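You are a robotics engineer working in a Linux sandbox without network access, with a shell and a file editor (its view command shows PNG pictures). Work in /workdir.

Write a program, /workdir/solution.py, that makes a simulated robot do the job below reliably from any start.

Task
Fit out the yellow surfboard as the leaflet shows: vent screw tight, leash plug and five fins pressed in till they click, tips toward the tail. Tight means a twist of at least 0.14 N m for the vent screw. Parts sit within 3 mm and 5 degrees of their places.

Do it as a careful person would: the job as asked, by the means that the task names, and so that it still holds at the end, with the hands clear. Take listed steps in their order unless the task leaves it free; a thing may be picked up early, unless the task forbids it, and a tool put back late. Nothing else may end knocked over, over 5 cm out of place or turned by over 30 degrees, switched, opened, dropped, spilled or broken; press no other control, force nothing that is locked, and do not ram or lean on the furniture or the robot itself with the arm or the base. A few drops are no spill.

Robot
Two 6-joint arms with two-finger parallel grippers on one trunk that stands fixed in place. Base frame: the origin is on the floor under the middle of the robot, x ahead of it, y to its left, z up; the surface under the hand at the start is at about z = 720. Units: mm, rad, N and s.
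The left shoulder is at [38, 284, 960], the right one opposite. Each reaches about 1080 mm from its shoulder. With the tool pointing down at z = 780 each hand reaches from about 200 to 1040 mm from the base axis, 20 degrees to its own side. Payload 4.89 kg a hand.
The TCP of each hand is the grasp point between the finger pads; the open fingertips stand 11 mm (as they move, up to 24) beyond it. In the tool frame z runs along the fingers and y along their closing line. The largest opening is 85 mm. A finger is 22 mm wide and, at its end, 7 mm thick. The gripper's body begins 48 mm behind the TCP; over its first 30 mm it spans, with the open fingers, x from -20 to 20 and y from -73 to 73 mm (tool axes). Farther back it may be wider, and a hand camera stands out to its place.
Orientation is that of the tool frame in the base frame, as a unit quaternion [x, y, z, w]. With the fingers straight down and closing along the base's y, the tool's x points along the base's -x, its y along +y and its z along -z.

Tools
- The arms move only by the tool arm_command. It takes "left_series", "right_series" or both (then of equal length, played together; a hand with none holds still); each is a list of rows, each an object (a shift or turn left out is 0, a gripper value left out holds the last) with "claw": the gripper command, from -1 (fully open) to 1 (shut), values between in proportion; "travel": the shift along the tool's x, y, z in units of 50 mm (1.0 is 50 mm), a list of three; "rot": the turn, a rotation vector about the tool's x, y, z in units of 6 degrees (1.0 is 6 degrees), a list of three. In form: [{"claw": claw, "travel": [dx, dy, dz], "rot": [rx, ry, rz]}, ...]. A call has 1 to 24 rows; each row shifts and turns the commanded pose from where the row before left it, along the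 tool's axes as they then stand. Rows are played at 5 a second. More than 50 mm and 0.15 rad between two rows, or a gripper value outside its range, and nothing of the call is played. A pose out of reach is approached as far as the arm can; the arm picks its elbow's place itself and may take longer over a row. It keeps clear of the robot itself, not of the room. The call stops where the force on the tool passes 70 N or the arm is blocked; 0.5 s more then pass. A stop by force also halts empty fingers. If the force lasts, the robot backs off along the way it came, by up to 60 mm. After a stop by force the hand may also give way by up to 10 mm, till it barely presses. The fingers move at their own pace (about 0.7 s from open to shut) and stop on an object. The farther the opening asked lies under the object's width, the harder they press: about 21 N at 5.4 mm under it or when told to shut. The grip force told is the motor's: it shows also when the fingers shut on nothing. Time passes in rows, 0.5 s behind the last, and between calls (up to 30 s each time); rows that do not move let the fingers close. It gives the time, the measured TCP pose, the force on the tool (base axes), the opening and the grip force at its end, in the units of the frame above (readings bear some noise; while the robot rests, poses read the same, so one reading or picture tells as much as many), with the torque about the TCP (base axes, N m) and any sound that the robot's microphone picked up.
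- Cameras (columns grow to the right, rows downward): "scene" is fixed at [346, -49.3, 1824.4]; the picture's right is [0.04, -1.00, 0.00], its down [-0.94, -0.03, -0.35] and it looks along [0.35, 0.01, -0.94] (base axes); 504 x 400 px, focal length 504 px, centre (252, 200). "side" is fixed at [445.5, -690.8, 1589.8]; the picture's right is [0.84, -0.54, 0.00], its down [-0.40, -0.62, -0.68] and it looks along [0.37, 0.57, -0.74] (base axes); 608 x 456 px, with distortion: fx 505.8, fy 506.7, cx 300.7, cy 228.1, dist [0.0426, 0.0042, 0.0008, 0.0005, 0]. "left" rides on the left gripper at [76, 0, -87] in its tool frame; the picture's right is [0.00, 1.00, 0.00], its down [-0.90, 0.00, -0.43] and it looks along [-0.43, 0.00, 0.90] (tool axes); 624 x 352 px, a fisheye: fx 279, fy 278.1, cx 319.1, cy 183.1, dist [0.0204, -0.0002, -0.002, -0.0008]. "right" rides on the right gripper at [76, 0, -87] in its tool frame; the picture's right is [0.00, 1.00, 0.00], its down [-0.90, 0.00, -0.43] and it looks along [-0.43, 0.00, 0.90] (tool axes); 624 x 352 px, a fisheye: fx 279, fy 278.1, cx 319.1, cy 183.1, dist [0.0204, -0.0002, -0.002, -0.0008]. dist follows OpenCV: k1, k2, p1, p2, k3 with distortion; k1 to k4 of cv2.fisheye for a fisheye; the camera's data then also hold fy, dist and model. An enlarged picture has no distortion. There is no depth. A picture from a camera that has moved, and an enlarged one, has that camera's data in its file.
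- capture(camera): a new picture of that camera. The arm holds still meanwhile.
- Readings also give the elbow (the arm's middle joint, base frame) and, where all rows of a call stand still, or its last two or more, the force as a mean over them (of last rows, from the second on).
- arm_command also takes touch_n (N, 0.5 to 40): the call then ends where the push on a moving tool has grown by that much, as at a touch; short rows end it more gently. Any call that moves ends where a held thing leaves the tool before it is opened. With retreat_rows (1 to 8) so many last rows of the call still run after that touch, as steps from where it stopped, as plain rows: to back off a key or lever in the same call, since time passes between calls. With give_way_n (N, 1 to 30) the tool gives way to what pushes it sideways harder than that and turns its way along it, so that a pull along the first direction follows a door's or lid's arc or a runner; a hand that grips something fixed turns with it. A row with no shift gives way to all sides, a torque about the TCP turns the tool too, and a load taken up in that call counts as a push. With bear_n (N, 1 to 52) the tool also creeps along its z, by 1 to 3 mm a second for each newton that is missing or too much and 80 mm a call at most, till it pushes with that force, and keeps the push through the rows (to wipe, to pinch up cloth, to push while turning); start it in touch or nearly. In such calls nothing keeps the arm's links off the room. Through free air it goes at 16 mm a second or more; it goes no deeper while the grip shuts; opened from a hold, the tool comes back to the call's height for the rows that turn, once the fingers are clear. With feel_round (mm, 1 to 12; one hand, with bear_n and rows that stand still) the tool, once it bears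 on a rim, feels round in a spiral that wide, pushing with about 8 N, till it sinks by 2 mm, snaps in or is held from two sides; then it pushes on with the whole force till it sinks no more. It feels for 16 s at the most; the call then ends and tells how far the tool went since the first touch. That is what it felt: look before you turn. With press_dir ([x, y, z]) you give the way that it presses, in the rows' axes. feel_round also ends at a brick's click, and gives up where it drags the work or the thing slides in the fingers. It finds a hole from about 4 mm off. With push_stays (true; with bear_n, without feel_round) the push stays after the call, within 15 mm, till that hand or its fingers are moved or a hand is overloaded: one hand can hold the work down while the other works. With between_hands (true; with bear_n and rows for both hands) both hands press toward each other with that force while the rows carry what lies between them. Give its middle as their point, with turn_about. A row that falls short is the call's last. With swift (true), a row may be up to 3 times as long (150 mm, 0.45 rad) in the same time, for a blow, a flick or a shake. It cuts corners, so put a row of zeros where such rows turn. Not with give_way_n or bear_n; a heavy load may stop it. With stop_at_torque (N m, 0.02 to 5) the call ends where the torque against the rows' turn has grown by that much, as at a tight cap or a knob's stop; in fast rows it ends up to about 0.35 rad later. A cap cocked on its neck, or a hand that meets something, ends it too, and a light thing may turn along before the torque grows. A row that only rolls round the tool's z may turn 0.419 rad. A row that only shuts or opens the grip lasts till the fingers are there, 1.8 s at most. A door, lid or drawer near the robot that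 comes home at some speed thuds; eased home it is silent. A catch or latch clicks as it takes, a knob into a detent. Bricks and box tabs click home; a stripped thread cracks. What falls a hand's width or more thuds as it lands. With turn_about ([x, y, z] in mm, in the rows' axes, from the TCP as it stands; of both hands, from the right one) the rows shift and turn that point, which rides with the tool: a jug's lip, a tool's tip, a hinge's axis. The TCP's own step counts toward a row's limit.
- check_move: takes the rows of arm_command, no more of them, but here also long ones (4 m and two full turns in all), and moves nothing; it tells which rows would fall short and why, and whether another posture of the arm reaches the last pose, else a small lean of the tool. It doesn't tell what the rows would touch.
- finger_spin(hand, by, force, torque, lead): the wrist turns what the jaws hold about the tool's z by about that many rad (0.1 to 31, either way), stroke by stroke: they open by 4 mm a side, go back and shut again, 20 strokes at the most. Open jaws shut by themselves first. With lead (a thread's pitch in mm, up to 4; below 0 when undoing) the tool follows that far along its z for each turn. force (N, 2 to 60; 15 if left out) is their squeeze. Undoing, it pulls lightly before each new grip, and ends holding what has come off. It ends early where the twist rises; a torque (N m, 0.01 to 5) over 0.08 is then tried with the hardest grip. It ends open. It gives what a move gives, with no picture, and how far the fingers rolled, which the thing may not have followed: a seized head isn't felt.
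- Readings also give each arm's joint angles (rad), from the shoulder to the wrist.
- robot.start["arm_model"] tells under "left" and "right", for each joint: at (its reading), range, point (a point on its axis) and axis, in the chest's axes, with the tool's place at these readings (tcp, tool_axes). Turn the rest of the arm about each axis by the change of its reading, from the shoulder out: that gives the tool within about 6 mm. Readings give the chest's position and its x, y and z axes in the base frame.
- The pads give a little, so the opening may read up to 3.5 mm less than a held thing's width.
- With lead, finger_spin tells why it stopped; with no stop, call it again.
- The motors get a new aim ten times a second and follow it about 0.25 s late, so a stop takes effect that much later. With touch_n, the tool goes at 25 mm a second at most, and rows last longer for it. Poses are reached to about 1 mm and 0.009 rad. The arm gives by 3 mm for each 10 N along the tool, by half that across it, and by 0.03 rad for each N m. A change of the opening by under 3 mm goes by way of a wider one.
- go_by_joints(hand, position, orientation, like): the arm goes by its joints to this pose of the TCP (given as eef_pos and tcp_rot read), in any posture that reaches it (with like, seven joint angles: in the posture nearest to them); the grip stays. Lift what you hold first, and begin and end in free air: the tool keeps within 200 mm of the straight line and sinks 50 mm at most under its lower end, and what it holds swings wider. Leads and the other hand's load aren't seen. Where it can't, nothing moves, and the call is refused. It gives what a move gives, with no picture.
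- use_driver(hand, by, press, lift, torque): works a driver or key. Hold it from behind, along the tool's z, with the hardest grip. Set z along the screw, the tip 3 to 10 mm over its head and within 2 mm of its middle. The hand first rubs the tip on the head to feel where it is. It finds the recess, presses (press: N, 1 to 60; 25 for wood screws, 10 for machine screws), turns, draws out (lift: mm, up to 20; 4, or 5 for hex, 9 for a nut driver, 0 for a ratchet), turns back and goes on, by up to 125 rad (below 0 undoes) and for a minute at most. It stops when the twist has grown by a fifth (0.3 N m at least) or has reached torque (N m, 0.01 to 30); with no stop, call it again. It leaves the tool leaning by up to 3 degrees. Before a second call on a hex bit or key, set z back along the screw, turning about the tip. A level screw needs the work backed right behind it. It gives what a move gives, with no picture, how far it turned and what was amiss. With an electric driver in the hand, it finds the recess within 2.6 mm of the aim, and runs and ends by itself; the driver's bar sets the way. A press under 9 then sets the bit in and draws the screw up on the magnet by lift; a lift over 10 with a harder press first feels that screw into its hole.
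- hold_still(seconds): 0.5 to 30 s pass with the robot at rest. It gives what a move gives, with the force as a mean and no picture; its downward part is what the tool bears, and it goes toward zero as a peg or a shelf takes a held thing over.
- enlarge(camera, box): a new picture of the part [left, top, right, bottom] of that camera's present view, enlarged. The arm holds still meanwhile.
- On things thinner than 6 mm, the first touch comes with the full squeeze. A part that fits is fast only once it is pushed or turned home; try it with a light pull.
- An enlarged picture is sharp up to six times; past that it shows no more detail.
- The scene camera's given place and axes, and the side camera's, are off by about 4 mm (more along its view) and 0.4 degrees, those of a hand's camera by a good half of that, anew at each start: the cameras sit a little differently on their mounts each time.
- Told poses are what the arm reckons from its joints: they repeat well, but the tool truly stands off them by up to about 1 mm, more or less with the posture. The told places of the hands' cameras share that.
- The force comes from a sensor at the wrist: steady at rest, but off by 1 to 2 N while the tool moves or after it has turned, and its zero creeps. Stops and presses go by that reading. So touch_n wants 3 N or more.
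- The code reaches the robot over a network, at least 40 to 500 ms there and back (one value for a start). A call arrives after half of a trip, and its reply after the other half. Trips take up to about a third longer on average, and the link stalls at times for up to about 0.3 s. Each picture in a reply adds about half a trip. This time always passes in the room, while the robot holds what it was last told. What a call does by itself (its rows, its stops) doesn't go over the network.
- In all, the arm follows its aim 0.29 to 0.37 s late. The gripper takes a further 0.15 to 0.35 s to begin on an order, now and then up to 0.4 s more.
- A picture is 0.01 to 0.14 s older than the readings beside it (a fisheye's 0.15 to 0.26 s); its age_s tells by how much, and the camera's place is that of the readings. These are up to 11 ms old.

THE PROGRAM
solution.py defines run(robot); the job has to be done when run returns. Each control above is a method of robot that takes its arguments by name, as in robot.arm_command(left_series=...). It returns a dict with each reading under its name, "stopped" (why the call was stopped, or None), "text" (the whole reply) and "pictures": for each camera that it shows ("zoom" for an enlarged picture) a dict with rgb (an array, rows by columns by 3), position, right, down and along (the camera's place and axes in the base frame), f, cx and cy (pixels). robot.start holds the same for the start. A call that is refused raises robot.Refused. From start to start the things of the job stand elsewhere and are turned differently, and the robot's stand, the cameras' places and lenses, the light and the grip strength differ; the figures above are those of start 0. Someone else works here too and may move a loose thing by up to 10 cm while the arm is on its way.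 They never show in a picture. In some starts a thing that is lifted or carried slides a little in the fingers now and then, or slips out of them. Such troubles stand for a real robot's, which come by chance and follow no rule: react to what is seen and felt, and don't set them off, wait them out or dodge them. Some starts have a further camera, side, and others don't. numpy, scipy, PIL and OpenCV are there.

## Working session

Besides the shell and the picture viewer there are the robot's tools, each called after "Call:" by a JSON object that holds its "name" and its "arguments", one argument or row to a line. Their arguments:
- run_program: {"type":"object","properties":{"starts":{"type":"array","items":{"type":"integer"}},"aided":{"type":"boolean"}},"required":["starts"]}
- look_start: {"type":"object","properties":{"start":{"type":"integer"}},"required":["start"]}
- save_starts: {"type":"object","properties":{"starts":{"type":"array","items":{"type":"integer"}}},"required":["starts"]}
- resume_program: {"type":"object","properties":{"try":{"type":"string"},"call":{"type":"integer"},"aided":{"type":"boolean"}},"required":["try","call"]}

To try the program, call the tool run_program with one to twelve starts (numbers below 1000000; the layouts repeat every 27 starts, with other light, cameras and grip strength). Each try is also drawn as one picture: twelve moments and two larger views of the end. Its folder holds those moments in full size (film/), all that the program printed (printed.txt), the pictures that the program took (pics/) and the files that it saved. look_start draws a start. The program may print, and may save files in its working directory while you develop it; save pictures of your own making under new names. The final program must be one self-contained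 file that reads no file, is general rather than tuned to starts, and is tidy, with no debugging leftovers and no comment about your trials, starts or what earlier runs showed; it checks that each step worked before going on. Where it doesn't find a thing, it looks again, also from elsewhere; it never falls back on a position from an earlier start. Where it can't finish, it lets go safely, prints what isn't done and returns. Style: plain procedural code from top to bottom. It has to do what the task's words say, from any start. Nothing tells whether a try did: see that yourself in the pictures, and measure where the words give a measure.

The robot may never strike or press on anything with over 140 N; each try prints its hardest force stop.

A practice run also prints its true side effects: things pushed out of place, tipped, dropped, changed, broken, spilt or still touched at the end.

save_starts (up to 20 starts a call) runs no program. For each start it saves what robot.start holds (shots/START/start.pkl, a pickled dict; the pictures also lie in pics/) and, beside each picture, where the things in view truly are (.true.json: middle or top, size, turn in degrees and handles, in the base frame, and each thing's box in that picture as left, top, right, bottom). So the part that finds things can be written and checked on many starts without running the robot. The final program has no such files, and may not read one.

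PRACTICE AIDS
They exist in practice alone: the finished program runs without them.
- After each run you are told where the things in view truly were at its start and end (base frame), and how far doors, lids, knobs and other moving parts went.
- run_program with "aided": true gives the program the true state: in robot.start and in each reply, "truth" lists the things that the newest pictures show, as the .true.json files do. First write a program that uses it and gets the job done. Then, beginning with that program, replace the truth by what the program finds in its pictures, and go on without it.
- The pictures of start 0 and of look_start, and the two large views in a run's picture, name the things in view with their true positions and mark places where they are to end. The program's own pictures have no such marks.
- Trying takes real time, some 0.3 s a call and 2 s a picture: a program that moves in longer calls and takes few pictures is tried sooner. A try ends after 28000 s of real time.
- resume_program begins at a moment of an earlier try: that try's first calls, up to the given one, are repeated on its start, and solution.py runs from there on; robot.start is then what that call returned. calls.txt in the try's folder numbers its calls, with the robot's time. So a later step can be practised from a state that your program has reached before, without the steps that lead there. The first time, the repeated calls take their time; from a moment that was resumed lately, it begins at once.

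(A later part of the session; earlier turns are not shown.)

```bash
cd /workdir/dev; cat p8_handle.py
```

```text
# ---------------------------------------------------------------- picking, setting down and passing on

def holding(part):
    return next((hand for hand in HANDS if world["holds"][hand] is part), None)


def settle(robot, hand, goal, tolerance=0.5):
    """Moves to a pose nearby, and tries again while the hand lands too far beside it."""
    for attempt in range(4):
        glide(robot, hand, goal, 10)
        if np.linalg.norm(difference(tool_pose(hand), goal)[0][:2]) < tolerance + 0.1 * attempt:
            break


def feel_way(robot, hand, goal, touch, step=5.0):
    """Moves straight and slowly. Gives True if a touch ended the move."""
    return move(robot, hand, line(commanded[hand], goal, step) + [goal], touch_n=touch)


def confirm(robot, hand, part):
    """A last look at the part with the camera of the hand that is about to take it."""
    centre = apply(part["pose"], middle(part["kind"]))
    view = look_at(robot, hand, part, centre, extent(part["kind"]) + 10)
    pose = refine([view], part["pose"], [2, 2, 0.2, 0.3, 0.3, 0.3], 3, make_pose(centre, view["pose"][:3, :3]))
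    if support([view], pose) < 0.2 + 0.3 * telling(view, pose) or apart(pose, part["pose"])[0] > 4:
        part["sure"] = False
        raise Trouble(f"the {part['kind']} is not where it was seen")
    part["pose"] = pose


def shut_on(robot, hand, width):
    """Shuts the fingers, at first only so far that they cannot dig into the table. Gives whether they hold so wide a thing."""
    if width > 40:
        set_fingers(robot, hand, width - 12)
        if gap(hand) < width - 10:
            return False
    set_fingers(robot, hand, 0)
    return max(1.0, 0.85 * width - 4) < gap(hand) < width + 5


def grasp(robot, hand, part, grip):
    """Brings the open fingers round the part and shuts them."""
    travel(robot, hand, backed(part["pose"] @ grip["pose"], 50), grip["open"])
    confirm(robot, hand, part)
    tool = part["pose"] @ grip["pose"]
    part["sure"] = False
    part["tried"][hand, grip["style"], grip["width"]] += 1
    glide(robot, hand, backed(tool, 35))
    # The fingertips advance as they shut. Round a fin's edges they first feel for what it lies on, so as to skim that.
    skim = fingertip(grip["width"]) - fingertip(grip["open"]) if grip["style"] == "edges" else 0
    feel_way(robot, hand, backed(tool, -skim - 7 * (skim > 0)), 5)
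    if apply(inverse(tool), tool_pose(hand)[:3, 3])[2] < skim - 3:
        glide(robot, hand, backed(tool, 50))
        raise Trouble(f"the fingers met something on their way to the {part['kind']}")
    arrive(robot, hand)
    if skim:
        move(robot, hand, [backed(commanded[hand], skim - 1)])
    if not shut_on(robot, hand, grip["width"]):
        part["misses"] += 1
        let_go(robot, hand, grip)
        raise Trouble(f"the fingers missed the {part['kind']}")


def take_over(hand, part, grip):
    part.update(pose=None, slot=None, fast=False, misses=0, grip=grip)
    world["holds"][hand] = part


def let_go(robot, hand, grip):
    """Opens the fingers and draws them back."""
    world["holds"][hand] = None
    set_fingers(robot, hand, grip["open"])
    ways = [backed(commanded[hand], by) for by in (50, 35, 20)]
    glide(robot, hand, next((way for way in ways if room(hand, way, grip["open"], things()) > 0), ways[-1]))


def make_way(robot, hand, tool, width):
    """Parks the other arm if it is near to where this hand is about to work."""
    if between(body(hand, tool, width), body_now(OTHER[hand])) < 90:
        park(robot, OTHER[hand])


def reach_for(robot, part, hand, grip):
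    make_way(robot, hand, part["pose"] @ grip["pose"], grip["open"])
    grasp(robot, hand, part, grip)


def drag(robot, part):
    """Draws a part into the open under the tips of shut fingers."""
    part.update(sure=False, misses=0)
    hand, tool, way = choose_drag(part)
    make_way(robot, hand, tool, 0)
    travel(robot, hand, backed(tool, 30), 0)
    if feel_way(robot, hand, backed(tool, -8), 3, 2.5):
        start = commanded[hand]
        move(robot, hand, [start] * 3 + line(start, shifted(start, way), max(5, np.linalg.norm(way) / 20)), bear_n=6,
             press_dir=(-start[2, :3]).tolist())
        part["pose"] = shifted(part["pose"], (tool_pose(hand) - start)[:3, 3])
    glide(robot, hand, backed(commanded[hand], 30))


def pick(robot, part, step, hand, grip):
    """Takes a part and lifts it. One that sits home in its socket and stands a light pull is left there as fast."""
    reach_for(robot, part, hand, grip)
    if not feel_way(robot, hand, shifted(commanded[hand], 25 * Z), 9):
        take_over(hand, part, grip)
        check_hold(hand)
        return
    move(robot, hand, [tool_pose(hand)] * 2)
    let_go(robot, hand, grip)
    part["fast"] = in_socket(part, step, 2)
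    if not part["fast"]:
        raise Trouble(f"the {part['kind']} does not come free")


def set_down(robot, hand, part, pose):
    """Lowers the part until it touches, and lets go."""
    grip = part["grip"]
    travel(robot, hand, shifted(pose, HOVER * Z) @ grip["pose"])
    feel_way(robot, hand, shifted(pose, -8 * Z) @ grip["pose"], 4, 2.5)
    part.update(pose=held_pose(hand), sure=False)
    let_go(robot, hand, grip)


def put_aside(robot, hand):
    """Lays the part that the hand holds on the nearest free spot of the deck or the table."""
    part, load = world["holds"][hand], load_of(hand)
    spots = apply(world["board"], [[x, y, 0] for x in range(-300, 261, 20) for y in range(-120, 121, 20)])
    spots = sorted(spots, key=lambda spot: np.linalg.norm(spot - tool_pose(hand)[:3, 3]))
    for spare, spot, azimuth in product((2, 1.2, 0.6), spots, range(0, 360, 45)):
        surface, tool = surface_under(spot), pointing_down(spot, azimuth)
        balls = np.vstack([placed(tool, hand_balls(round(gap(hand)))), placed(tool @ load[1], FILLINGS[load[0]])])
        tool = shifted(tool, (surface - (balls[:, 2] - balls[:, 3]).min()) * Z)
        if (all(surface_under(spot + way) == surface for way in ring(spare * extent(part["kind"]), 0, 8))
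                and room(hand, shifted(tool, HOVER * Z), 60, things(), load) > HOVER - 2):
            set_down(robot, hand, part, tool @ load[1])
            return
    raise Trouble(f"there is no free spot for the {part['kind']}")


def watch(robot, hand, part, points, elevations):
    """Puts the other hand where its camera sees these points from another side than this hand's camera does."""
    def dislike(toward):
        crossing = np.linalg.norm(np.cross(toward, own))
        return 3 * (1 - crossing) + 2 * (1 - abs(toward @ face)) * (part["kind"] in FINS)

    own = unit(present_view(hand)["pose"][:3, 3] - points.mean(0))
    face = held_pose(hand)[:3, 1]
    pose = viewpoint(OTHER[hand], points, 1, part, (280, 360, 450, 560), elevations, dislike)
    if pose is None:
        raise Trouble(f"no clear view of the {part['kind']} in the hand")
    travel(robot, OTHER[hand], pose, 85)


def reckoned_by(hand, view):
    """The view with its camera placed as this arm would reckon it; the two arms differ a little."""
    shift = world["board_by"][hand] @ inverse(world["board_by"][view["camera"]])
    return dict(view, told=shift @ view["told"], pose=shift @ view["pose"])


def registered(view, hand, part, pose):
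    """The view, turned so that the sockets show just where this hand finds them."""
    hidden = view["hidden"].copy()
    for kind, place in [(part["kind"], pose)] + [(other["kind"], other["pose"]) for other in world["parts"] if other["fitted"]]:
        hidden |= cv2.dilate(draw_pieces(view, SHAPES[kind], place, blank(view)), np.ones((11, 11)))
    _, mount, share = fit_board([aimed(view, "socket", FLANGES, hidden)], world["board_by"][hand], world["mount"][view["camera"]],
                                [0, 0, 2, 0.5, 0.5, 0.2], np.zeros(6), 5)
    return dict(view, pose=nudged(view["told"], mount)) if share > 0.4 else view


def both_views(robot, hand, part, pose, socket=None):
    """Close pictures of the part by both hands' cameras; with a socket, that is in them too."""
    drop = np.zeros(3) if socket is None else (socket[:3, 3] - pose[:3, 3]) / 2
    centre, radius = apply(pose, middle(part["kind"])) + drop, extent(part["kind"]) + 10 + np.linalg.norm(drop)
    views = [reckoned_by(hand, look_at(robot, camera, part, centre, radius)) for camera in HANDS]
    return views if socket is None else [registered(view, hand, part, pose) for view in views]


def sight(robot, hand, part, socket=None):
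    """Measures how the part sits in the fingers."""
    guess, grip = held_pose(hand), part["grip"]
    views = both_views(robot, hand, part, guess, socket)
    pads = tool_pose(hand) @ make_pose([0, 0, 14])
    pinched = part["kind"] in FINS and grip["style"] != "faces"
    freedom, grain, sways = ([5, 5, 5, 8, 15, 8], 2, np.linspace(-7, 7, 5)) if pinched else ([5, 0.8, 5, 1, 8, 1], 1, [0])
    share, pose = best_fit(views, [guess], freedom, 4, pads)
    if share < 0.7:
        pivots = [pads @ turn(Y, pitch) @ turn(Z, 2.5 * sway) @ inverse(pads) @ guess
                  for pitch in range(-90, 91, 5 * grain) for sway in sways]
        slides = np.array(list(product(np.arange(-21, 22, 1.5 * grain), sways, np.arange(-12, 31, 1.5 * grain)))) @ pads[:3, :3].T
        share, pose = best_fit(views, [guess] + scan(views, pivots, slides, grain)[:6], freedom, 2 + 2 * grain, pads)
    if share < 0.55:
        raise Trouble(f"the {part['kind']} cannot be made out in the fingers")
    if part["kind"] in ROUNDS:
        pose = frame(pose[:3, 3], pose[:3, 2], guess[:3, 1])
    if part["kind"] == "leash plug" and socket is not None:
        pose = pose @ turn(Z, bar_angle(views[HANDS.index(hand)], pose))
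    part["grip"] = dict(grip, pose=inverse(pose) @ tool_pose(hand))


def hand_over(robot, giver, part, step):
    """Passes the part to the other hand."""
    taker = OTHER[giver]
    for measured in (False, True):
        series = relay(part, step, [(giver, part["grip"], 0)], 4)
        if series is None:
            put_aside(robot, giver)
            raise Trouble(f"the other hand cannot take the {part['kind']}")
        taken = series[1][1]
        pose = meeting(giver, part, part["grip"], taken)
        travel(robot, giver, pose @ part["grip"]["pose"])
        if not measured:
            watch(robot, giver, part, apply(pose, middle(part["kind"]))[None], (0, 20, 40, 60))
            sight(robot, giver, part)
    part["pose"] = held_pose(giver)
    try:
        grasp(robot, taker, part, taken)
    finally:
        part["pose"] = None
    grip = part["grip"]
    take_over(taker, part, taken)
    let_go(robot, giver, grip)


# ---------------------------------------------------------------- fitting

def height_over(pose, socket):
    return pose[2, 3] - socket[2, 3]


def seat_turns(hand, part, step):
    """The turns about the socket's axis with which the part may sit."""
    if part["kind"] == "vent screw":
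        return [np.degrees(np.arctan2(*(inverse(seat(step, hand)) @ held_pose(hand))[1::-1, 0]))]
    return (0,) if part["kind"] in FINS else (0, 180)


def hover(robot, hand, part, socket):
    """Holds the part over its socket, with the other hand's camera looking on."""
    travel(robot, hand, shifted(socket, (depth_of(part["kind"]) + HOVER) * Z) @ part["grip"]["pose"])
    watch(robot, hand, part, socket[:3, 3] + np.outer([3, HOVER], Z), (25, 35, 48))


def line_up(robot, hand, part, step):
    """Brings the part close over its socket, guided by both cameras. Gives the seat."""
    socket = socket_for(hand, part, part["grip"], step)[1]
    # A fin is aimed a little toward the nose: a tab that lands on the slot's rear rim pivots and jams.
    ahead = 0.008 * FINS[part["kind"]][0] if part["kind"] in FINS else 0
    hover(robot, hand, part, socket)
    for lift, tolerance in ((HOVER / 2, 2.0), (3, 0.5)):
        sight(robot, hand, part, socket)
        cost, socket = socket_for(hand, part, part["grip"], step, seat_turns(hand, part, step))
        if cost == np.inf:
            part["grip"]["style"] = "slid"
            raise Trouble(f"the {part['kind']} sits badly in the fingers")
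        goal = shifted(socket, (depth_of(part["kind"]) + lift) * Z - ahead * socket[:3, 0]) @ part["grip"]["pose"]
        if apart(tool_pose(hand), goal)[1] > 15:
            hover(robot, hand, part, socket)
        settle(robot, hand, goal, tolerance)
    return socket


def enter(robot, hand, part, socket):
    """Lowers the part into its socket, feeling for the opening if it lands on the rim."""
    depth = depth_of(part["kind"])
    rim = depth - {"vent screw": 1.4, "leash plug": 3}.get(part["kind"], 9)
    feel_way(robot, hand, shifted(commanded[hand], -(depth + 6) * Z), 4, 1.5)
    if height_over(held_pose(hand), socket) > rim:
        move(robot, hand, [commanded[hand]] * 5, bear_n=9, feel_round=4, press_dir=(-tool_pose(hand)[2, :3]).tolist())
    if height_over(held_pose(hand), socket) > rim:
        glide(robot, hand, shifted(commanded[hand], HOVER * Z))
        raise Trouble(f"the {part['kind']} does not find its socket")


def press(robot, hand, part, socket, clicks):
    """Presses down ever harder until a further click is heard. Gives whether it was."""
    for push in (18, 28, 38):
        if reading["clicks"] == clicks:
            way = max(height_over(tool_pose(hand) @ inverse(part["grip"]["pose"]), socket), -3) + 3 + 0.55 * push
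            feel_way(robot, hand, shifted(commanded[hand], -way * Z), push, 1.5)
    move(robot, hand, [tool_pose(hand)] * 2)
    return reading["clicks"] > clicks


def tighten(robot, hand):
    """Turns the screw between the fingers. Gives whether it got tight."""
    for _ in range(4):
        text = note(robot.finger_spin(hand=hand, by=20, lead=1.5, torque=0.2))["text"]
        commanded[hand] = tool_pose(hand)
        if "torque asked for" in text or "hold nothing" in text:
            break
    return "torque asked for" in text


def withdraw(robot, hand, part, grip, socket):
    """Lets go of a part in its socket and measures how it sits there."""
    part.update(pose=socket, sure=False)
    let_go(robot, hand, grip)
    views = both_views(robot, hand, part, socket, socket)
    slides = np.array(list(product(np.arange(-9, 10, 1.5), [0], np.arange(0, 16, 1.5)))) @ socket[:3, :3].T
    stuck = scan(views, [socket @ turn(Y, pitch) for pitch in range(-15, 16, 3)], slides, 1)
    share, pose = best_fit(views, [socket] + stuck[:3], [1, 1, 4, 1.5, 3, 0.7], 3, enough=0.8)
    if share > 0.6:
        part.update(pose=pose, sure=True)


def insert(robot, hand, part, step):
    """Fits the part that the hand holds."""
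    socket = line_up(robot, hand, part, step)
    clicks = reading["clicks"]
    enter(robot, hand, part, socket)
    part["fast"] = tighten(robot, hand) if part["kind"] == "vent screw" else press(robot, hand, part, socket, clicks)
    withdraw(robot, hand, part, part["grip"], socket)


def retighten(robot, part, step, hand, grip):
    """Goes on with a screw that stands in its thread."""
    reach_for(robot, part, hand, grip)
    part["fast"] = tighten(robot, hand)
    withdraw(robot, hand, part, grip, seat(step, hand))


def in_socket(part, step, height):
    """Whether the part stands straight in its socket, no higher than this."""
    for hand in HANDS:
        off = inverse(seat(step, hand)) @ part["pose"]
        askew = apart(off, np.eye(4))[1] if part["kind"] in FINS else angle_between(off[:3, 2], Z)
        if np.hypot(*off[:2, 3]) < 2.5 and off[2, 3] < height and askew < 5:
            return True
    return False
```

```bash
cd /workdir/dev; cat p9_run.py; cat t45.py; cat ed.py; cat mk
```

```text
# ---------------------------------------------------------------- the job

def advance(robot, part, step):
    """Does the next thing that brings the part nearer to being fitted."""
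    hand = holding(part)
    if hand is None:
        (locate if part["slot"] is None else locate_in_holder)(robot, part)
        part["fitted"] = part["fast"] and in_socket(part, step, 2)
        if part["fitted"]:
            return
        choice = choose_grip(part, step)
        if choice is None:
            drag(robot, part)
        elif part["kind"] == "vent screw" and in_socket(part, step, 10):
            retighten(robot, part, step, *choice)
        else:
            pick(robot, part, step, *choice)
    elif socket_for(hand, part, part["grip"], step)[0] < np.inf:
        insert(robot, hand, part, step)
    else:
        place = stage_for(hand, part, part["grip"])[1]
        if place is None:
            hand_over(robot, hand, part, step)
        else:
            set_down(robot, hand, part, place)


def attempt(robot, action, *arguments):
    """Gives whether the action went through; if not, says why."""
    try:
        action(robot, *arguments)
        return True
    except (Trouble, robot.Refused) as trouble:
        print(f"Setback: {trouble}.")
        commanded.update({hand: tool_pose(hand) for hand in HANDS})
        return False


def persist(robot, action, *arguments):
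    return any(attempt(robot, action, *arguments) for _ in range(3))


def prepare(robot):
    """Finds the things and calibrates the cameras. Gives whether the work can begin."""
    if not persist(robot, survey) or not all(persist(robot, calibrate, hand) for hand in HANDS):
        return False
    attempt(robot, examine_holder)
    for part in world["parts"][::-1]:
        if part["kind"] in ROUNDS:
            attempt(robot, locate, part)
    for part in world["parts"][1:]:
        part["sure"] = False
    return True


def fit(robot, part, step):
    """Works on one part until it is fitted or setbacks keep coming. Gives whether it is fitted."""
    in_a_row = 0
    for _ in range(30):
        in_a_row = 0 if attempt(robot, advance, part, step) else in_a_row + 1
        if part["fitted"] or in_a_row > 6:
            break
        if in_a_row == 4 and holding(part):
            attempt(robot, put_aside, holding(part))
    return part["fitted"]


def run(robot):
    begin(robot)
    if prepare(robot):
        for step, part in enumerate(world["parts"]):
            if not fit(robot, part, step):
                break
    for hand in HANDS:
        if world["holds"][hand]:
            persist(robot, put_aside, hand)
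    for hand in HANDS:
        persist(robot, park, hand)
    left_over = [part["kind"] for part in world["parts"] if not part["fitted"]]
    print("Not done: " + ", ".join(left_over) + "." if left_over else "The board is fitted out.")
exec(open('/workdir/dev/mock.py').read().rsplit("if __name__",1)[0])
load_ck(27,143,254); put('left',PARKED['left'],85); put('right',commanded['right'],20)
h='right'; T=commanded[h]; print(pr(T),joints_for(h,T),joints_for(h,PARKED[h]))
among=things(); other=body_now('left'); here=room(h,T,20,among,None,other); print('here',here)
for o in exits(h,T): print((o-T)[:3,3].round(),joints_for(h,o),round(room(h,o,20,among,None,other),1),np.min([room(h,p,20,among,None,other) for p in line(T,o,15)]).round(1))
t=time.time(); r=_route(h,PARKED[h],20); print(r and len(r),time.time()-t)
def edit(f,*pairs):
    f='/workdir/dev/'+f; s=open(f).read()
    for a,b in pairs:
        if isinstance(a,tuple):
            i=s.index(a[0]); j=s.index(a[1],i) if a[1] else len(s); s=s[:i]+b+s[j:]
        else:
            assert s.count(a)==1,(f,a,s.count(a)); s=s.replace(a,b)
    open(f,'w').write(s)
#!/bin/bash
cd /workdir; cat dev/p[0-9]_*.py $(for f in "$@"; do echo dev/$f.py; done) > solution.py; python3 -m py_compile solution.py && wc -l solution.py
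```

```bash
cd /workdir/dev; cat p0_head.py p1_io.py; cat log.py; cat sumry.sh
```

```text
"""Fits out the surfboard in the leaflet's order: vent screw, leash plug, small, medium and large fins.

Units are mm, rad, N. A pose is a 4 x 4 matrix in the robot's base frame.
"""
from collections import Counter
from functools import lru_cache
from heapq import heappop, heappush
from itertools import islice, product

import cv2
import numpy as np
from scipy import ndimage
from scipy.spatial import ConvexHull
from scipy.spatial.distance import cdist
from scipy.spatial.transform import Rotation

HANDS = ("left", "right")
OTHER = {"left": "right", "right": "left"}
SIDE = {"left": 1, "right": -1}
X, Y, Z = np.eye(3)

# What the program knows at the moment: readings, commanded poses, where things are.
reading = {}
commanded = {}
world = {}


class Trouble(Exception):
    """A step did not work; the caller looks again and tries anew."""


# ---------------------------------------------------------------- geometry

def unit(v):
    v = np.asarray(v, float)
    return v / np.maximum(np.linalg.norm(v, axis=-1, keepdims=True), 1e-12)


def make_pose(position=(0, 0, 0), rotation=np.eye(3)):
    pose = np.eye(4)
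    pose[:3, :3], pose[:3, 3] = rotation, position
    return pose


def turn(axis, degrees):
    return make_pose(rotation=Rotation.from_rotvec(unit(axis) * np.radians(degrees)).as_matrix())


def shifted(pose, by):
    return make_pose(pose[:3, 3] + by, pose[:3, :3])


def nudged(pose, step):
    """The pose shifted by step[:3] and turned by the rotation vector step[3:], both in its own axes."""
    return pose @ make_pose(step[:3], Rotation.from_rotvec(step[3:]).as_matrix())


def inverse(pose):
    return make_pose(-pose[:3, :3].T @ pose[:3, 3], pose[:3, :3].T)


def apply(pose, points):
    return np.asarray(points, float) @ pose[:3, :3].T + pose[:3, 3]


def frame(position, z_axis, y_hint):
    """The pose with this z axis whose y axis comes nearest to the hint."""
    z_axis = unit(z_axis)
    x_axis = unit(np.cross(y_hint, z_axis))
    return make_pose(position, np.stack([x_axis, np.cross(z_axis, x_axis), z_axis], 1))


def heading(degrees):
    return np.array([np.cos(np.radians(degrees)), np.sin(np.radians(degrees)), 0.0])


def bearing(azimuth, elevation):
    return np.cos(np.radians(elevation)) * heading(azimuth) + np.sin(np.radians(elevation)) * Z


def difference(a, b):
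    """Shift and rotation vector, in base axes, that take pose a to pose b."""
    return b[:3, 3] - a[:3, 3], Rotation.from_matrix(b[:3, :3] @ a[:3, :3].T).as_rotvec()


def apart(a, b):
    shift, twist = difference(a, b)
    return np.linalg.norm(shift), np.degrees(np.linalg.norm(twist))


def angle_between(a, b):
    return np.degrees(np.arccos(np.clip(unit(a) @ unit(b), -1, 1)))


def line(start, goal, step, turn_step=0.13):
    """Poses on the straight way from start (left out) to goal."""
    shift, twist = difference(start, goal)
    count = int(max(1, np.ceil(np.linalg.norm(shift) / step), np.ceil(np.linalg.norm(twist) / turn_step)))
    return [make_pose(start[:3, 3] + shift * k / count,
                      Rotation.from_rotvec(twist * k / count).as_matrix() @ start[:3, :3])
            for k in range(1, count + 1)]


# ---------------------------------------------------------------- arm kinematics

UPPER_ARM, FOREARM, WRIST_ASIDE, WRIST_AHEAD, WRIST_TO_TCP = 425.0, 392.0, 134.0, 100.0, 242.0
# Base turn, shoulder, elbow, wrist pitch, wrist yaw, roll; with a margin to the stops and singularities.
JOINT_LOW = np.array([-1.9, -1.2, 0.15, -1.0, 0.3, -2.9])
JOINT_HIGH = np.array([1.9, 1.8, 2.6, 4.6, 2.84, 2.9])


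def arm_base(hand):
    return np.array([60.0, 420.0 * SIDE[hand], 960.0])


def joints_for(hand, pose):
    """The joint angles for a pose of the tool with the elbow up, or None if it is out of reach."""
    side = SIDE[hand]
    tool_x, tool_z = pose[:3, 0], pose[:3, 2]
    wx, wy, wz = pose[:3, 3] - WRIST_TO_TCP * tool_z - arm_base(hand)
    radius = np.hypot(wx, wy)
    if radius < 2 * WRIST_ASIDE:
        return None
    azimuth = np.arctan2(wy, wx) + side * np.arcsin(WRIST_ASIDE / radius)
    c, s = np.cos(azimuth), np.sin(azimuth)
    pitch = np.arctan2(-(tool_z[0] * c + tool_z[1] * s), -tool_z[2])
    yaw = np.pi / 2 + side * np.arcsin(np.clip(tool_z[1] * c - tool_z[0] * s, -1, 1))
    ahead = np.array([c * np.cos(pitch), s * np.cos(pitch), -np.sin(pitch)])
    roll = -side * np.arctan2(pose[:3, 1] @ ahead, -tool_x @ ahead)
    out = wx * c + wy * s - WRIST_AHEAD * np.cos(pitch)
    up = wz + WRIST_AHEAD * np.sin(pitch)
    bend = (out ** 2 + up ** 2 - UPPER_ARM ** 2 - FOREARM ** 2) / (2 * UPPER_ARM * FOREARM)
    if abs(bend) > 1:
        return None
    elbow = np.arccos(bend)
    shoulder = np.arctan2(out, up) - np.arctan2(FOREARM * np.sin(elbow), UPPER_ARM + FOREARM * np.cos(elbow))
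    joints = np.array([-side * azimuth, shoulder, elbow, shoulder + elbow - pitch, yaw, roll])
    return joints if np.all((joints > JOINT_LOW) & (joints < JOINT_HIGH)) else None


def arm_frames(hand, joints):
    """The tool's pose and the corner points of the arm, from the shoulder to the flange."""
    side = SIDE[hand]
    base_turn, shoulder, elbow, wrist, yaw, roll = joints
    out = np.array([np.cos(base_turn), -side * np.sin(base_turn), 0.0])
    inward = -side * np.array([-out[1], out[0], 0.0])
    pitch = shoulder + elbow - wrist
    ahead = out * np.cos(pitch) - Z * np.sin(pitch)
    tool_z = (-Z * np.cos(pitch) - out * np.sin(pitch)) * np.sin(yaw) + inward * np.cos(yaw)
    tool_x = -ahead * np.cos(roll) + side * np.cross(tool_z, ahead) * np.sin(roll)
    at_elbow = arm_base(hand) + UPPER_ARM * (out * np.sin(shoulder) + Z * np.cos(shoulder))
    at_wrist = at_elbow + FOREARM * (out * np.sin(shoulder + elbow) + Z * np.cos(shoulder + elbow))
    centre = at_wrist + WRIST_ASIDE * inward + WRIST_AHEAD * ahead
    corners = np.array([arm_base(hand) + 138 * inward, at_elbow + 138 * inward, at_elbow + 7 * inward,
                        at_wrist + 7 * inward, at_wrist + WRIST_ASIDE * inward, centre, centre + 100 * tool_z])
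    rotation = np.stack([tool_x, np.cross(tool_z, tool_x), tool_z], 1)
    return make_pose(centre + WRIST_TO_TCP * tool_z, rotation), corners


# ---------------------------------------------------------------- commands and readings

def note(reply):
    reading.update({key: value for key, value in reply.items() if key != "pictures"})
    heard = " ".join(line for line in reply["text"].splitlines() if line.startswith("heard"))
    reading["clicks"] = reading.get("clicks", 0) + ("snap" in heard or "click" in heard)
    return reply


def tool_pose(hand):
    return make_pose(reading[hand + "_eef_pos"], Rotation.from_quat(reading[hand + "_tcp_rot"]).as_matrix())


def arm_joints(hand):
    return np.delete(np.array(reading[hand + "_joint angles"], float), 2)


def gap(hand):
    return reading[hand + "_finger_gap"]


def force(hand):
    return np.array(reading[hand + "_contact_force"], float)


def claw(width):
    return float(np.clip(1 - 2 * width / 85, -1, 1))


def follow(robot, paths, widths=None, **options):
    """Plays each hand's list of poses, all hands together. Gives why the robot stopped, or None."""
    count = max(len(path) for path in paths.values())
    for first in range(0, count, 24):
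        series = {}
        for hand, path in paths.items():
            rows = []
            for k in range(first, min(first + 24, count)):
                pose = path[min(k, len(path) - 1)]
                step, commanded[hand] = inverse(commanded[hand]) @ pose, pose
                rows.append({"travel": (step[:3, 3] / 50).tolist(),
                             "rot": (Rotation.from_matrix(step[:3, :3]).as_rotvec(degrees=True) / 6).tolist()})
                if widths and hand in widths:
                    rows[-1]["claw"] = claw(widths[hand])
            series[hand + "_series"] = rows
        reply = note(robot.arm_command(**series, **options))
        if reply["stopped"] or "bear_n" in options or "give_way_n" in options:
            commanded.update({hand: tool_pose(hand) for hand in paths})
        if reply["stopped"]:
            return reply["stopped"]
    return None


def set_fingers(robot, hand, width):
    follow(robot, {hand: [commanded[hand]]}, {hand: width})


def joint_line(hand, start, goal, step):
    """Tool poses on the straight way in joint space, no more than step apart."""
    count = 1
    while True:
        poses = [arm_frames(hand, start + (goal - start) * k / count)[0] for k in range(count + 1)]
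        sizes = np.array([apart(a, b) for a, b in zip(poses, poses[1:])]) / [step, 7.5]
        if sizes.max() <= 1:
            return poses[1:]
        count = max(count + 1, int(count * sizes.max()))


# ---------------------------------------------------------------- cameras

CAMERA_IN_TOOL = make_pose([76.0, 0.0, -87.0], np.array([[0, 1, 0], [-0.9035, 0, -0.4286], [-0.4286, 0, 0.9035]]).T)


def as_view(picture, camera):
    """A picture with the pose that its camera is told to have, and the one it is found to have."""
    told = make_pose(picture["position"], np.stack([picture[key] for key in ("right", "down", "along")], 1))
    return dict(picture, camera=camera, told=told, pose=nudged(told, world["mount"].get(camera, np.zeros(6))))


def project(view, points):
    local = (np.asarray(points, float) - view["pose"][:3, 3]) @ view["pose"][:3, :3]
    x, y, z = local[..., 0], local[..., 1], local[..., 2]
    if view.get("model") == "fisheye":
        off_axis = np.maximum(np.hypot(x, y), 1e-9)
        theta = np.arctan2(off_axis, z)
        scale = theta * np.polyval(np.append(view["dist"][::-1], 1), theta ** 2) / off_axis
    else:
        scale = 1 / np.maximum(z, 1e-3)
        if view.get("model") == "radial":
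            r2 = np.minimum((x * x + y * y) * scale ** 2, 4)
            scale = scale * (1 + view["dist"][0] * r2 + view["dist"][1] * r2 ** 2)
    return np.stack([view["cx"] - 0.5 + view["f"] * x * scale,
                     view["cy"] - 0.5 + view.get("fy", view["f"]) * y * scale], -1)


def capture(robot, camera):
    return as_view(note(robot.capture(camera=camera))["pictures"][camera], camera)


def present_view(camera):
    """The camera's geometry as it stands now, without a new picture."""
    view = world["lens"][camera]
    if camera in HANDS:
        return dict(view, pose=nudged(tool_pose(camera) @ CAMERA_IN_TOOL, world["mount"][camera]))
    return view


def close_up(robot, camera, centre, radius):
    """An enlarged picture of a ball of space."""
    view = present_view(camera)
    height, width = view["rgb"].shape[:2]
    pixels = project(view, centre + radius * np.vstack([view["pose"][:3, :2].T, -view["pose"][:3, :2].T]))
    low = np.clip(np.minimum(pixels.min(0), pixels.mean(0) - 25), 0, [width - 50, height - 50])
    high = np.clip(np.maximum(pixels.max(0), low + 50), 50, [width, height])
    box = [int(value) for value in (*low, *high)]
    return as_view(note(robot.enlarge(camera=camera, box=box))["pictures"]["zoom"], camera)


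def looking(eye, target, camera_side):
    """The tool pose that puts the hand's camera at eye, aimed at target, on that side of the hand."""
    along = unit(np.asarray(target, float) - eye)
    return frame(eye, along, -np.asarray(camera_side, float)) @ inverse(CAMERA_IN_TOOL)


def begin(robot):
    note(robot.start)
    commanded.update({hand: tool_pose(hand) for hand in HANDS})
    world.update(board=None, holder=None, leaflet=None, board_by={}, holds=dict.fromkeys(HANDS),
                 mount={hand: np.zeros(6) for hand in HANDS})
    stock = [(kind, None) for kind in ROUNDS] + [(kind, slot) for slot, (kind, _) in enumerate(HOLDER_SLOTS)]
    world["parts"] = [{"kind": kind, "slot": slot, "pose": None, "grip": None, "sure": False, "fast": False,
                       "fitted": False, "misses": 0, "tried": Counter()} for kind, slot in stock]
    world["lens"] = {camera: as_view(picture, camera) for camera, picture in robot.start["pictures"].items()}



import pickle, time, os, glob, traceback
LOG={'n':0,'calls':0,'t0':time.time()}
def r1(v,k=1): return np.round(np.asarray(v,float),k).tolist()
def pp(T): return 'None' if T is None else f"{r1(T[:3,3])} yaw{np.degrees(np.arctan2(T[1,0],T[0,0])):.0f} tilt{angle_between(T[:3,2],Z):.1f}"
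import builtins
def print(*a,**k):
    if 'f' not in LOG: LOG['f']=open('log.txt','w')
    builtins.print(*a,file=LOG['f'],flush=True)
def say(*a): print(f"[{reading.get('time',0):.0f}s #{LOG['calls']}]",*a)
def truth_of(kind,near=None):
    T=[t for t in reading.get('truth',[]) if t['name']==kind]
    if near is not None and T: T=[min(T,key=lambda t:np.linalg.norm(np.array(t['centre'])-near))]
    return ' TRUE '+str([(t['centre'],t['yaw'],t.get('tilt')) for t in T]) if T else ''
def slim(v):
    v={k:x for k,x in v.items() if k!='contrast'}
    for k in ('rgb','hidden'):
        if k in v: v[k]=cv2.imencode('.png',v[k])[1]
    return v
def dump(tag,views,**extra):
    LOG['n']+=1; name=f"v{LOG['n']:03d}_{tag}"
    pickle.dump(dict(views=[slim(v) for v in views],tools={h:tool_pose(h) for h in HANDS},gaps={h:gap(h) for h in HANDS},**extra),open(name+'.pkl','wb')); return name
def extra_text(): return [l[:170] for l in reading['text'].split('\n') if l and not l.startswith(('left_','right_','chest','time','left joints','right joints'))]
def wrap(name,before=None,after=None):
    f=globals()[name]
    def g(*a,**k):
        t=time.process_time(); s=before(*a,**k) if before else None
        r=f(*a,**k)
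        if after: after(r,s,time.process_time()-t,*a,**k)
        return r
    globals()[name]=g
def caller(): return [f.name for f in traceback.extract_stack() if f.name not in ('g','caller','<lambda>') and not f.name.startswith('a_')][-1]
def a_fit(r,s,dt,views,guesses,*a,**k):
    n=dump(caller(),views,guesses=guesses,result=r,args=a,kw=k)
    say('  fit',n,f'share {r[0]:.2f}',pp(r[1]),'vs guess',r1(difference(guesses[0],r[1])[0]) if r[1] is not None else '',r1(np.degrees(difference(guesses[0],r[1])[1])) if r[1] is not None else '',f'{dt:.1f}s',truth_of(views[0]['kind'],r[1][:3,3]) if r[1] is not None else '')
wrap('best_fit',after=a_fit)
def a_cal(r,s,dt,views,*a,**k):
    if len(views)>1: say('  board',pp(r[0]),'mount',r1(r[1]*[1,1,1,57,57,57],2),f'share {r[2]:.2f}',len(views))
    else: LOG.setdefault('reg',[]).append((views[0]['camera'][0],r1((r[1]-a[1])[3:5]*np.linalg.norm(views[0]['pose'][:3,3]-LOG.get('at',a[0][:3,3]))),round(float(r[2]),2)))
wrap('fit_board',after=a_cal)
def b_both(robot,hand,part,pose,socket=None): LOG['reg']=[]; LOG['at']=pose[:3,3]
wrap('both_views',b_both,lambda r,s,dt,*a,**k: LOG['reg'] and say('  reg',LOG['reg']))
wrap('survey',after=lambda r,s,dt,*a:say('survey',[pp(world[n]) for n in ('board','holder','leaflet')],f'{dt:.1f}s'))
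wrap('choose_drag',after=lambda r,s,dt,part:say('drag',part['kind'],r[0],pp(r[1]),r1(r[2],0),f'{dt:.1f}s'))
wrap('choose_grip',after=lambda r,s,dt,part,step:r and say('grip',part['kind'],r[0],r[1]['style'],f"w{r[1]['width']:.0f} cost {r[1]['cost']:.1f} tilt {angle_between((part['pose']@r[1]['pose'])[:3,2],-Z):.0f} at",r1(apply(r[1]['pose'],12*Z)),f'{dt:.1f}s'))
def a_route(r,s,dt,hand,goal,*a):
    if r is None or dt>2: say('  route',hand,pp(goal),None if r is None else len(r),f'{dt:.1f}s')
wrap('route',after=a_route)
def a_support(r,s,dt,views,pose):
    if caller()=='confirm':
        part=LOG['part']; say('  confirm',dump('confirm',views,guesses=[part['pose']],result=(r,pose)),f'share {r:.2f}',r1(difference(part['pose'],pose)[0]),truth_of(part['kind'],pose[:3,3]))
wrap('support',after=a_support)
def state(hand):
    part=LOG.get('part'); s=''
    if part and part.get('grip') and LOG.get('socket') is not None: s='off '+str(r1((tool_pose(hand)@inverse(part['grip']['pose']))[:3,3]-LOG['socket'][:3,3]))
    return f"{s} F{r1(force(hand),0)} gap {gap(hand)} {reading[hand+'_grasp_force']}N clicks {reading['clicks']}"
def a_follow(r,s,dt,robot,paths,widths=None,**o):
    h=list(paths)[0]; T=[t for t in extra_text() if 'changed by as much' not in t]
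    if o or r or T: say('  ',caller(),h,o.get('touch_n','FEEL' if o else ''),'STOP' if r else '',state(h),T or '')
wrap('follow',after=a_follow)
wrap('take_over',after=lambda r,s,dt,hand,part,grip:say('  holds',hand,state(hand)))
def a_line(r,s,dt,robot,hand,part,step): LOG['socket']=r; say('  lined up',hand,state(hand))
wrap('line_up',after=a_line)
wrap('bar_angle',after=lambda r,s,dt,*a:say(f'  bar {r:.1f}'))
wrap('watch',after=lambda r,s,dt,robot,hand,part,points,e:say('  watch from',r1(present_view(OTHER[hand])['pose'][:3,3]-points.mean(0),0),f'{dt:.1f}s'))
wrap('relay',after=lambda r,s,dt,*a:say('  relay',r and [(h[0],g['style'],r1(apply(g['pose'],12*Z)[::2],0)) for h,g in r],f'{dt:.1f}s'))
wrap('candidates',after=lambda r,s,dt,view,part:say('  candidates',view['camera'],part['kind'],[r1(p,0) for p in r[:4]],truth_of(part['kind'])))
for _n in ('insert','set_down','hand_over'): wrap(_n,before=lambda robot,hand,part,*a,_n=_n:say(_n,hand,part['kind']))
def b_adv(robot,part,step):
    LOG['part']=part; LOG['socket']=None
    pickle.dump(dict(world=dict(world,lens={c:{k:x for k,x in v.items() if k!='evidence'} for c,v in world['lens'].items()}),commanded=dict(commanded),clicks=reading['clicks']),open(f"ck{LOG['calls']:03d}.ck",'wb'))
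    say('-- step',step,part['kind'],f"real {time.time()-LOG['t0']:.0f}s")
wrap('advance',before=b_adv,after=lambda r,s,dt,robot,part,step:part['fitted'] and say('== FITTED',step))
class Proxy:
    def __init__(s,robot): s.r=robot; s.start=robot.start; s.Refused=robot.Refused
    def __getattr__(s,n):
        def f(**k):
            LOG['calls']+=1; r=getattr(s.r,n)(**k)
            if n=='finger_spin': note(dict(r,text='')); say('  spin',state(k['hand']),[l[:200] for l in r['text'].split('\n') if l and not l.startswith(('left_','right_','chest','time','left joints','right joints'))])
            return r
        return f
_run=run; RESUME=None
def run(robot):
    robot=Proxy(robot)
    if RESUME:
        d=pickle.load(open(glob.glob(f'/workdir/runs/{RESUME[0]:03d}_*/ck{RESUME[1]:03d}.ck')[0],'rb')); LOG['calls']=RESUME[1]
        def _begin(robot): note(robot.start); world.update(d['world']); commanded.update(d['commanded']); reading['clicks']=d['clicks']
        globals().update(begin=_begin,prepare=lambda robot:True)
    try: _run(robot)
    finally: say('END real',round(time.time()-LOG['t0']))
_run2=run
def run(robot):
    try: _run2(robot)
    finally: builtins.print('RESULT',[int(p['fitted']) for p in world['parts']],'real',round(time.time()-LOG['t0']))
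#!/bin/bash
cd /workdir/runs; for d in $1_start${2:-*}; do echo -n "== ${d#*start}:"; grep -E "DROPPED|Setback|FITTED|GAVE|\] grip|\] hand_over|\] set_down|\] drag|stops so far.*stopped in|Error" $d/log.txt | sed -E 's/^\[[0-9]+s #[0-9]+\] //; s/Setback: /!/; s/ cost.*//; s/TRUE.*//; s/ ?(small|medium|large) fin//g; s/ ?(vent screw|leash plug)//; s/the //g; s/DROPPED.*/DROP/; s/!left fingers\./LOST/; s/!the left fingers\./LOST/; s/grip //; s/(drag \w+).*/\1/; s/ faces w6//; s/ axial w..//; s/.*stops so far.*hardest at ([0-9]+).*/FORCE\1/; s/hand_over .*/HO/; s/set_down .*/SD/; s/== FITTED /=/; s/left/L/; s/right/R/' | grep -v '^!the L fingers' | uniq -c | awk '{c=$1; $1=""; printf "%s%s", (c>1? " "c"x":""), $0} END {print ""}' | sed 's/DROP !the L fingers\./DROP/g; s/DROP LOST/DROP/g' | cut -c1-1000; done
```

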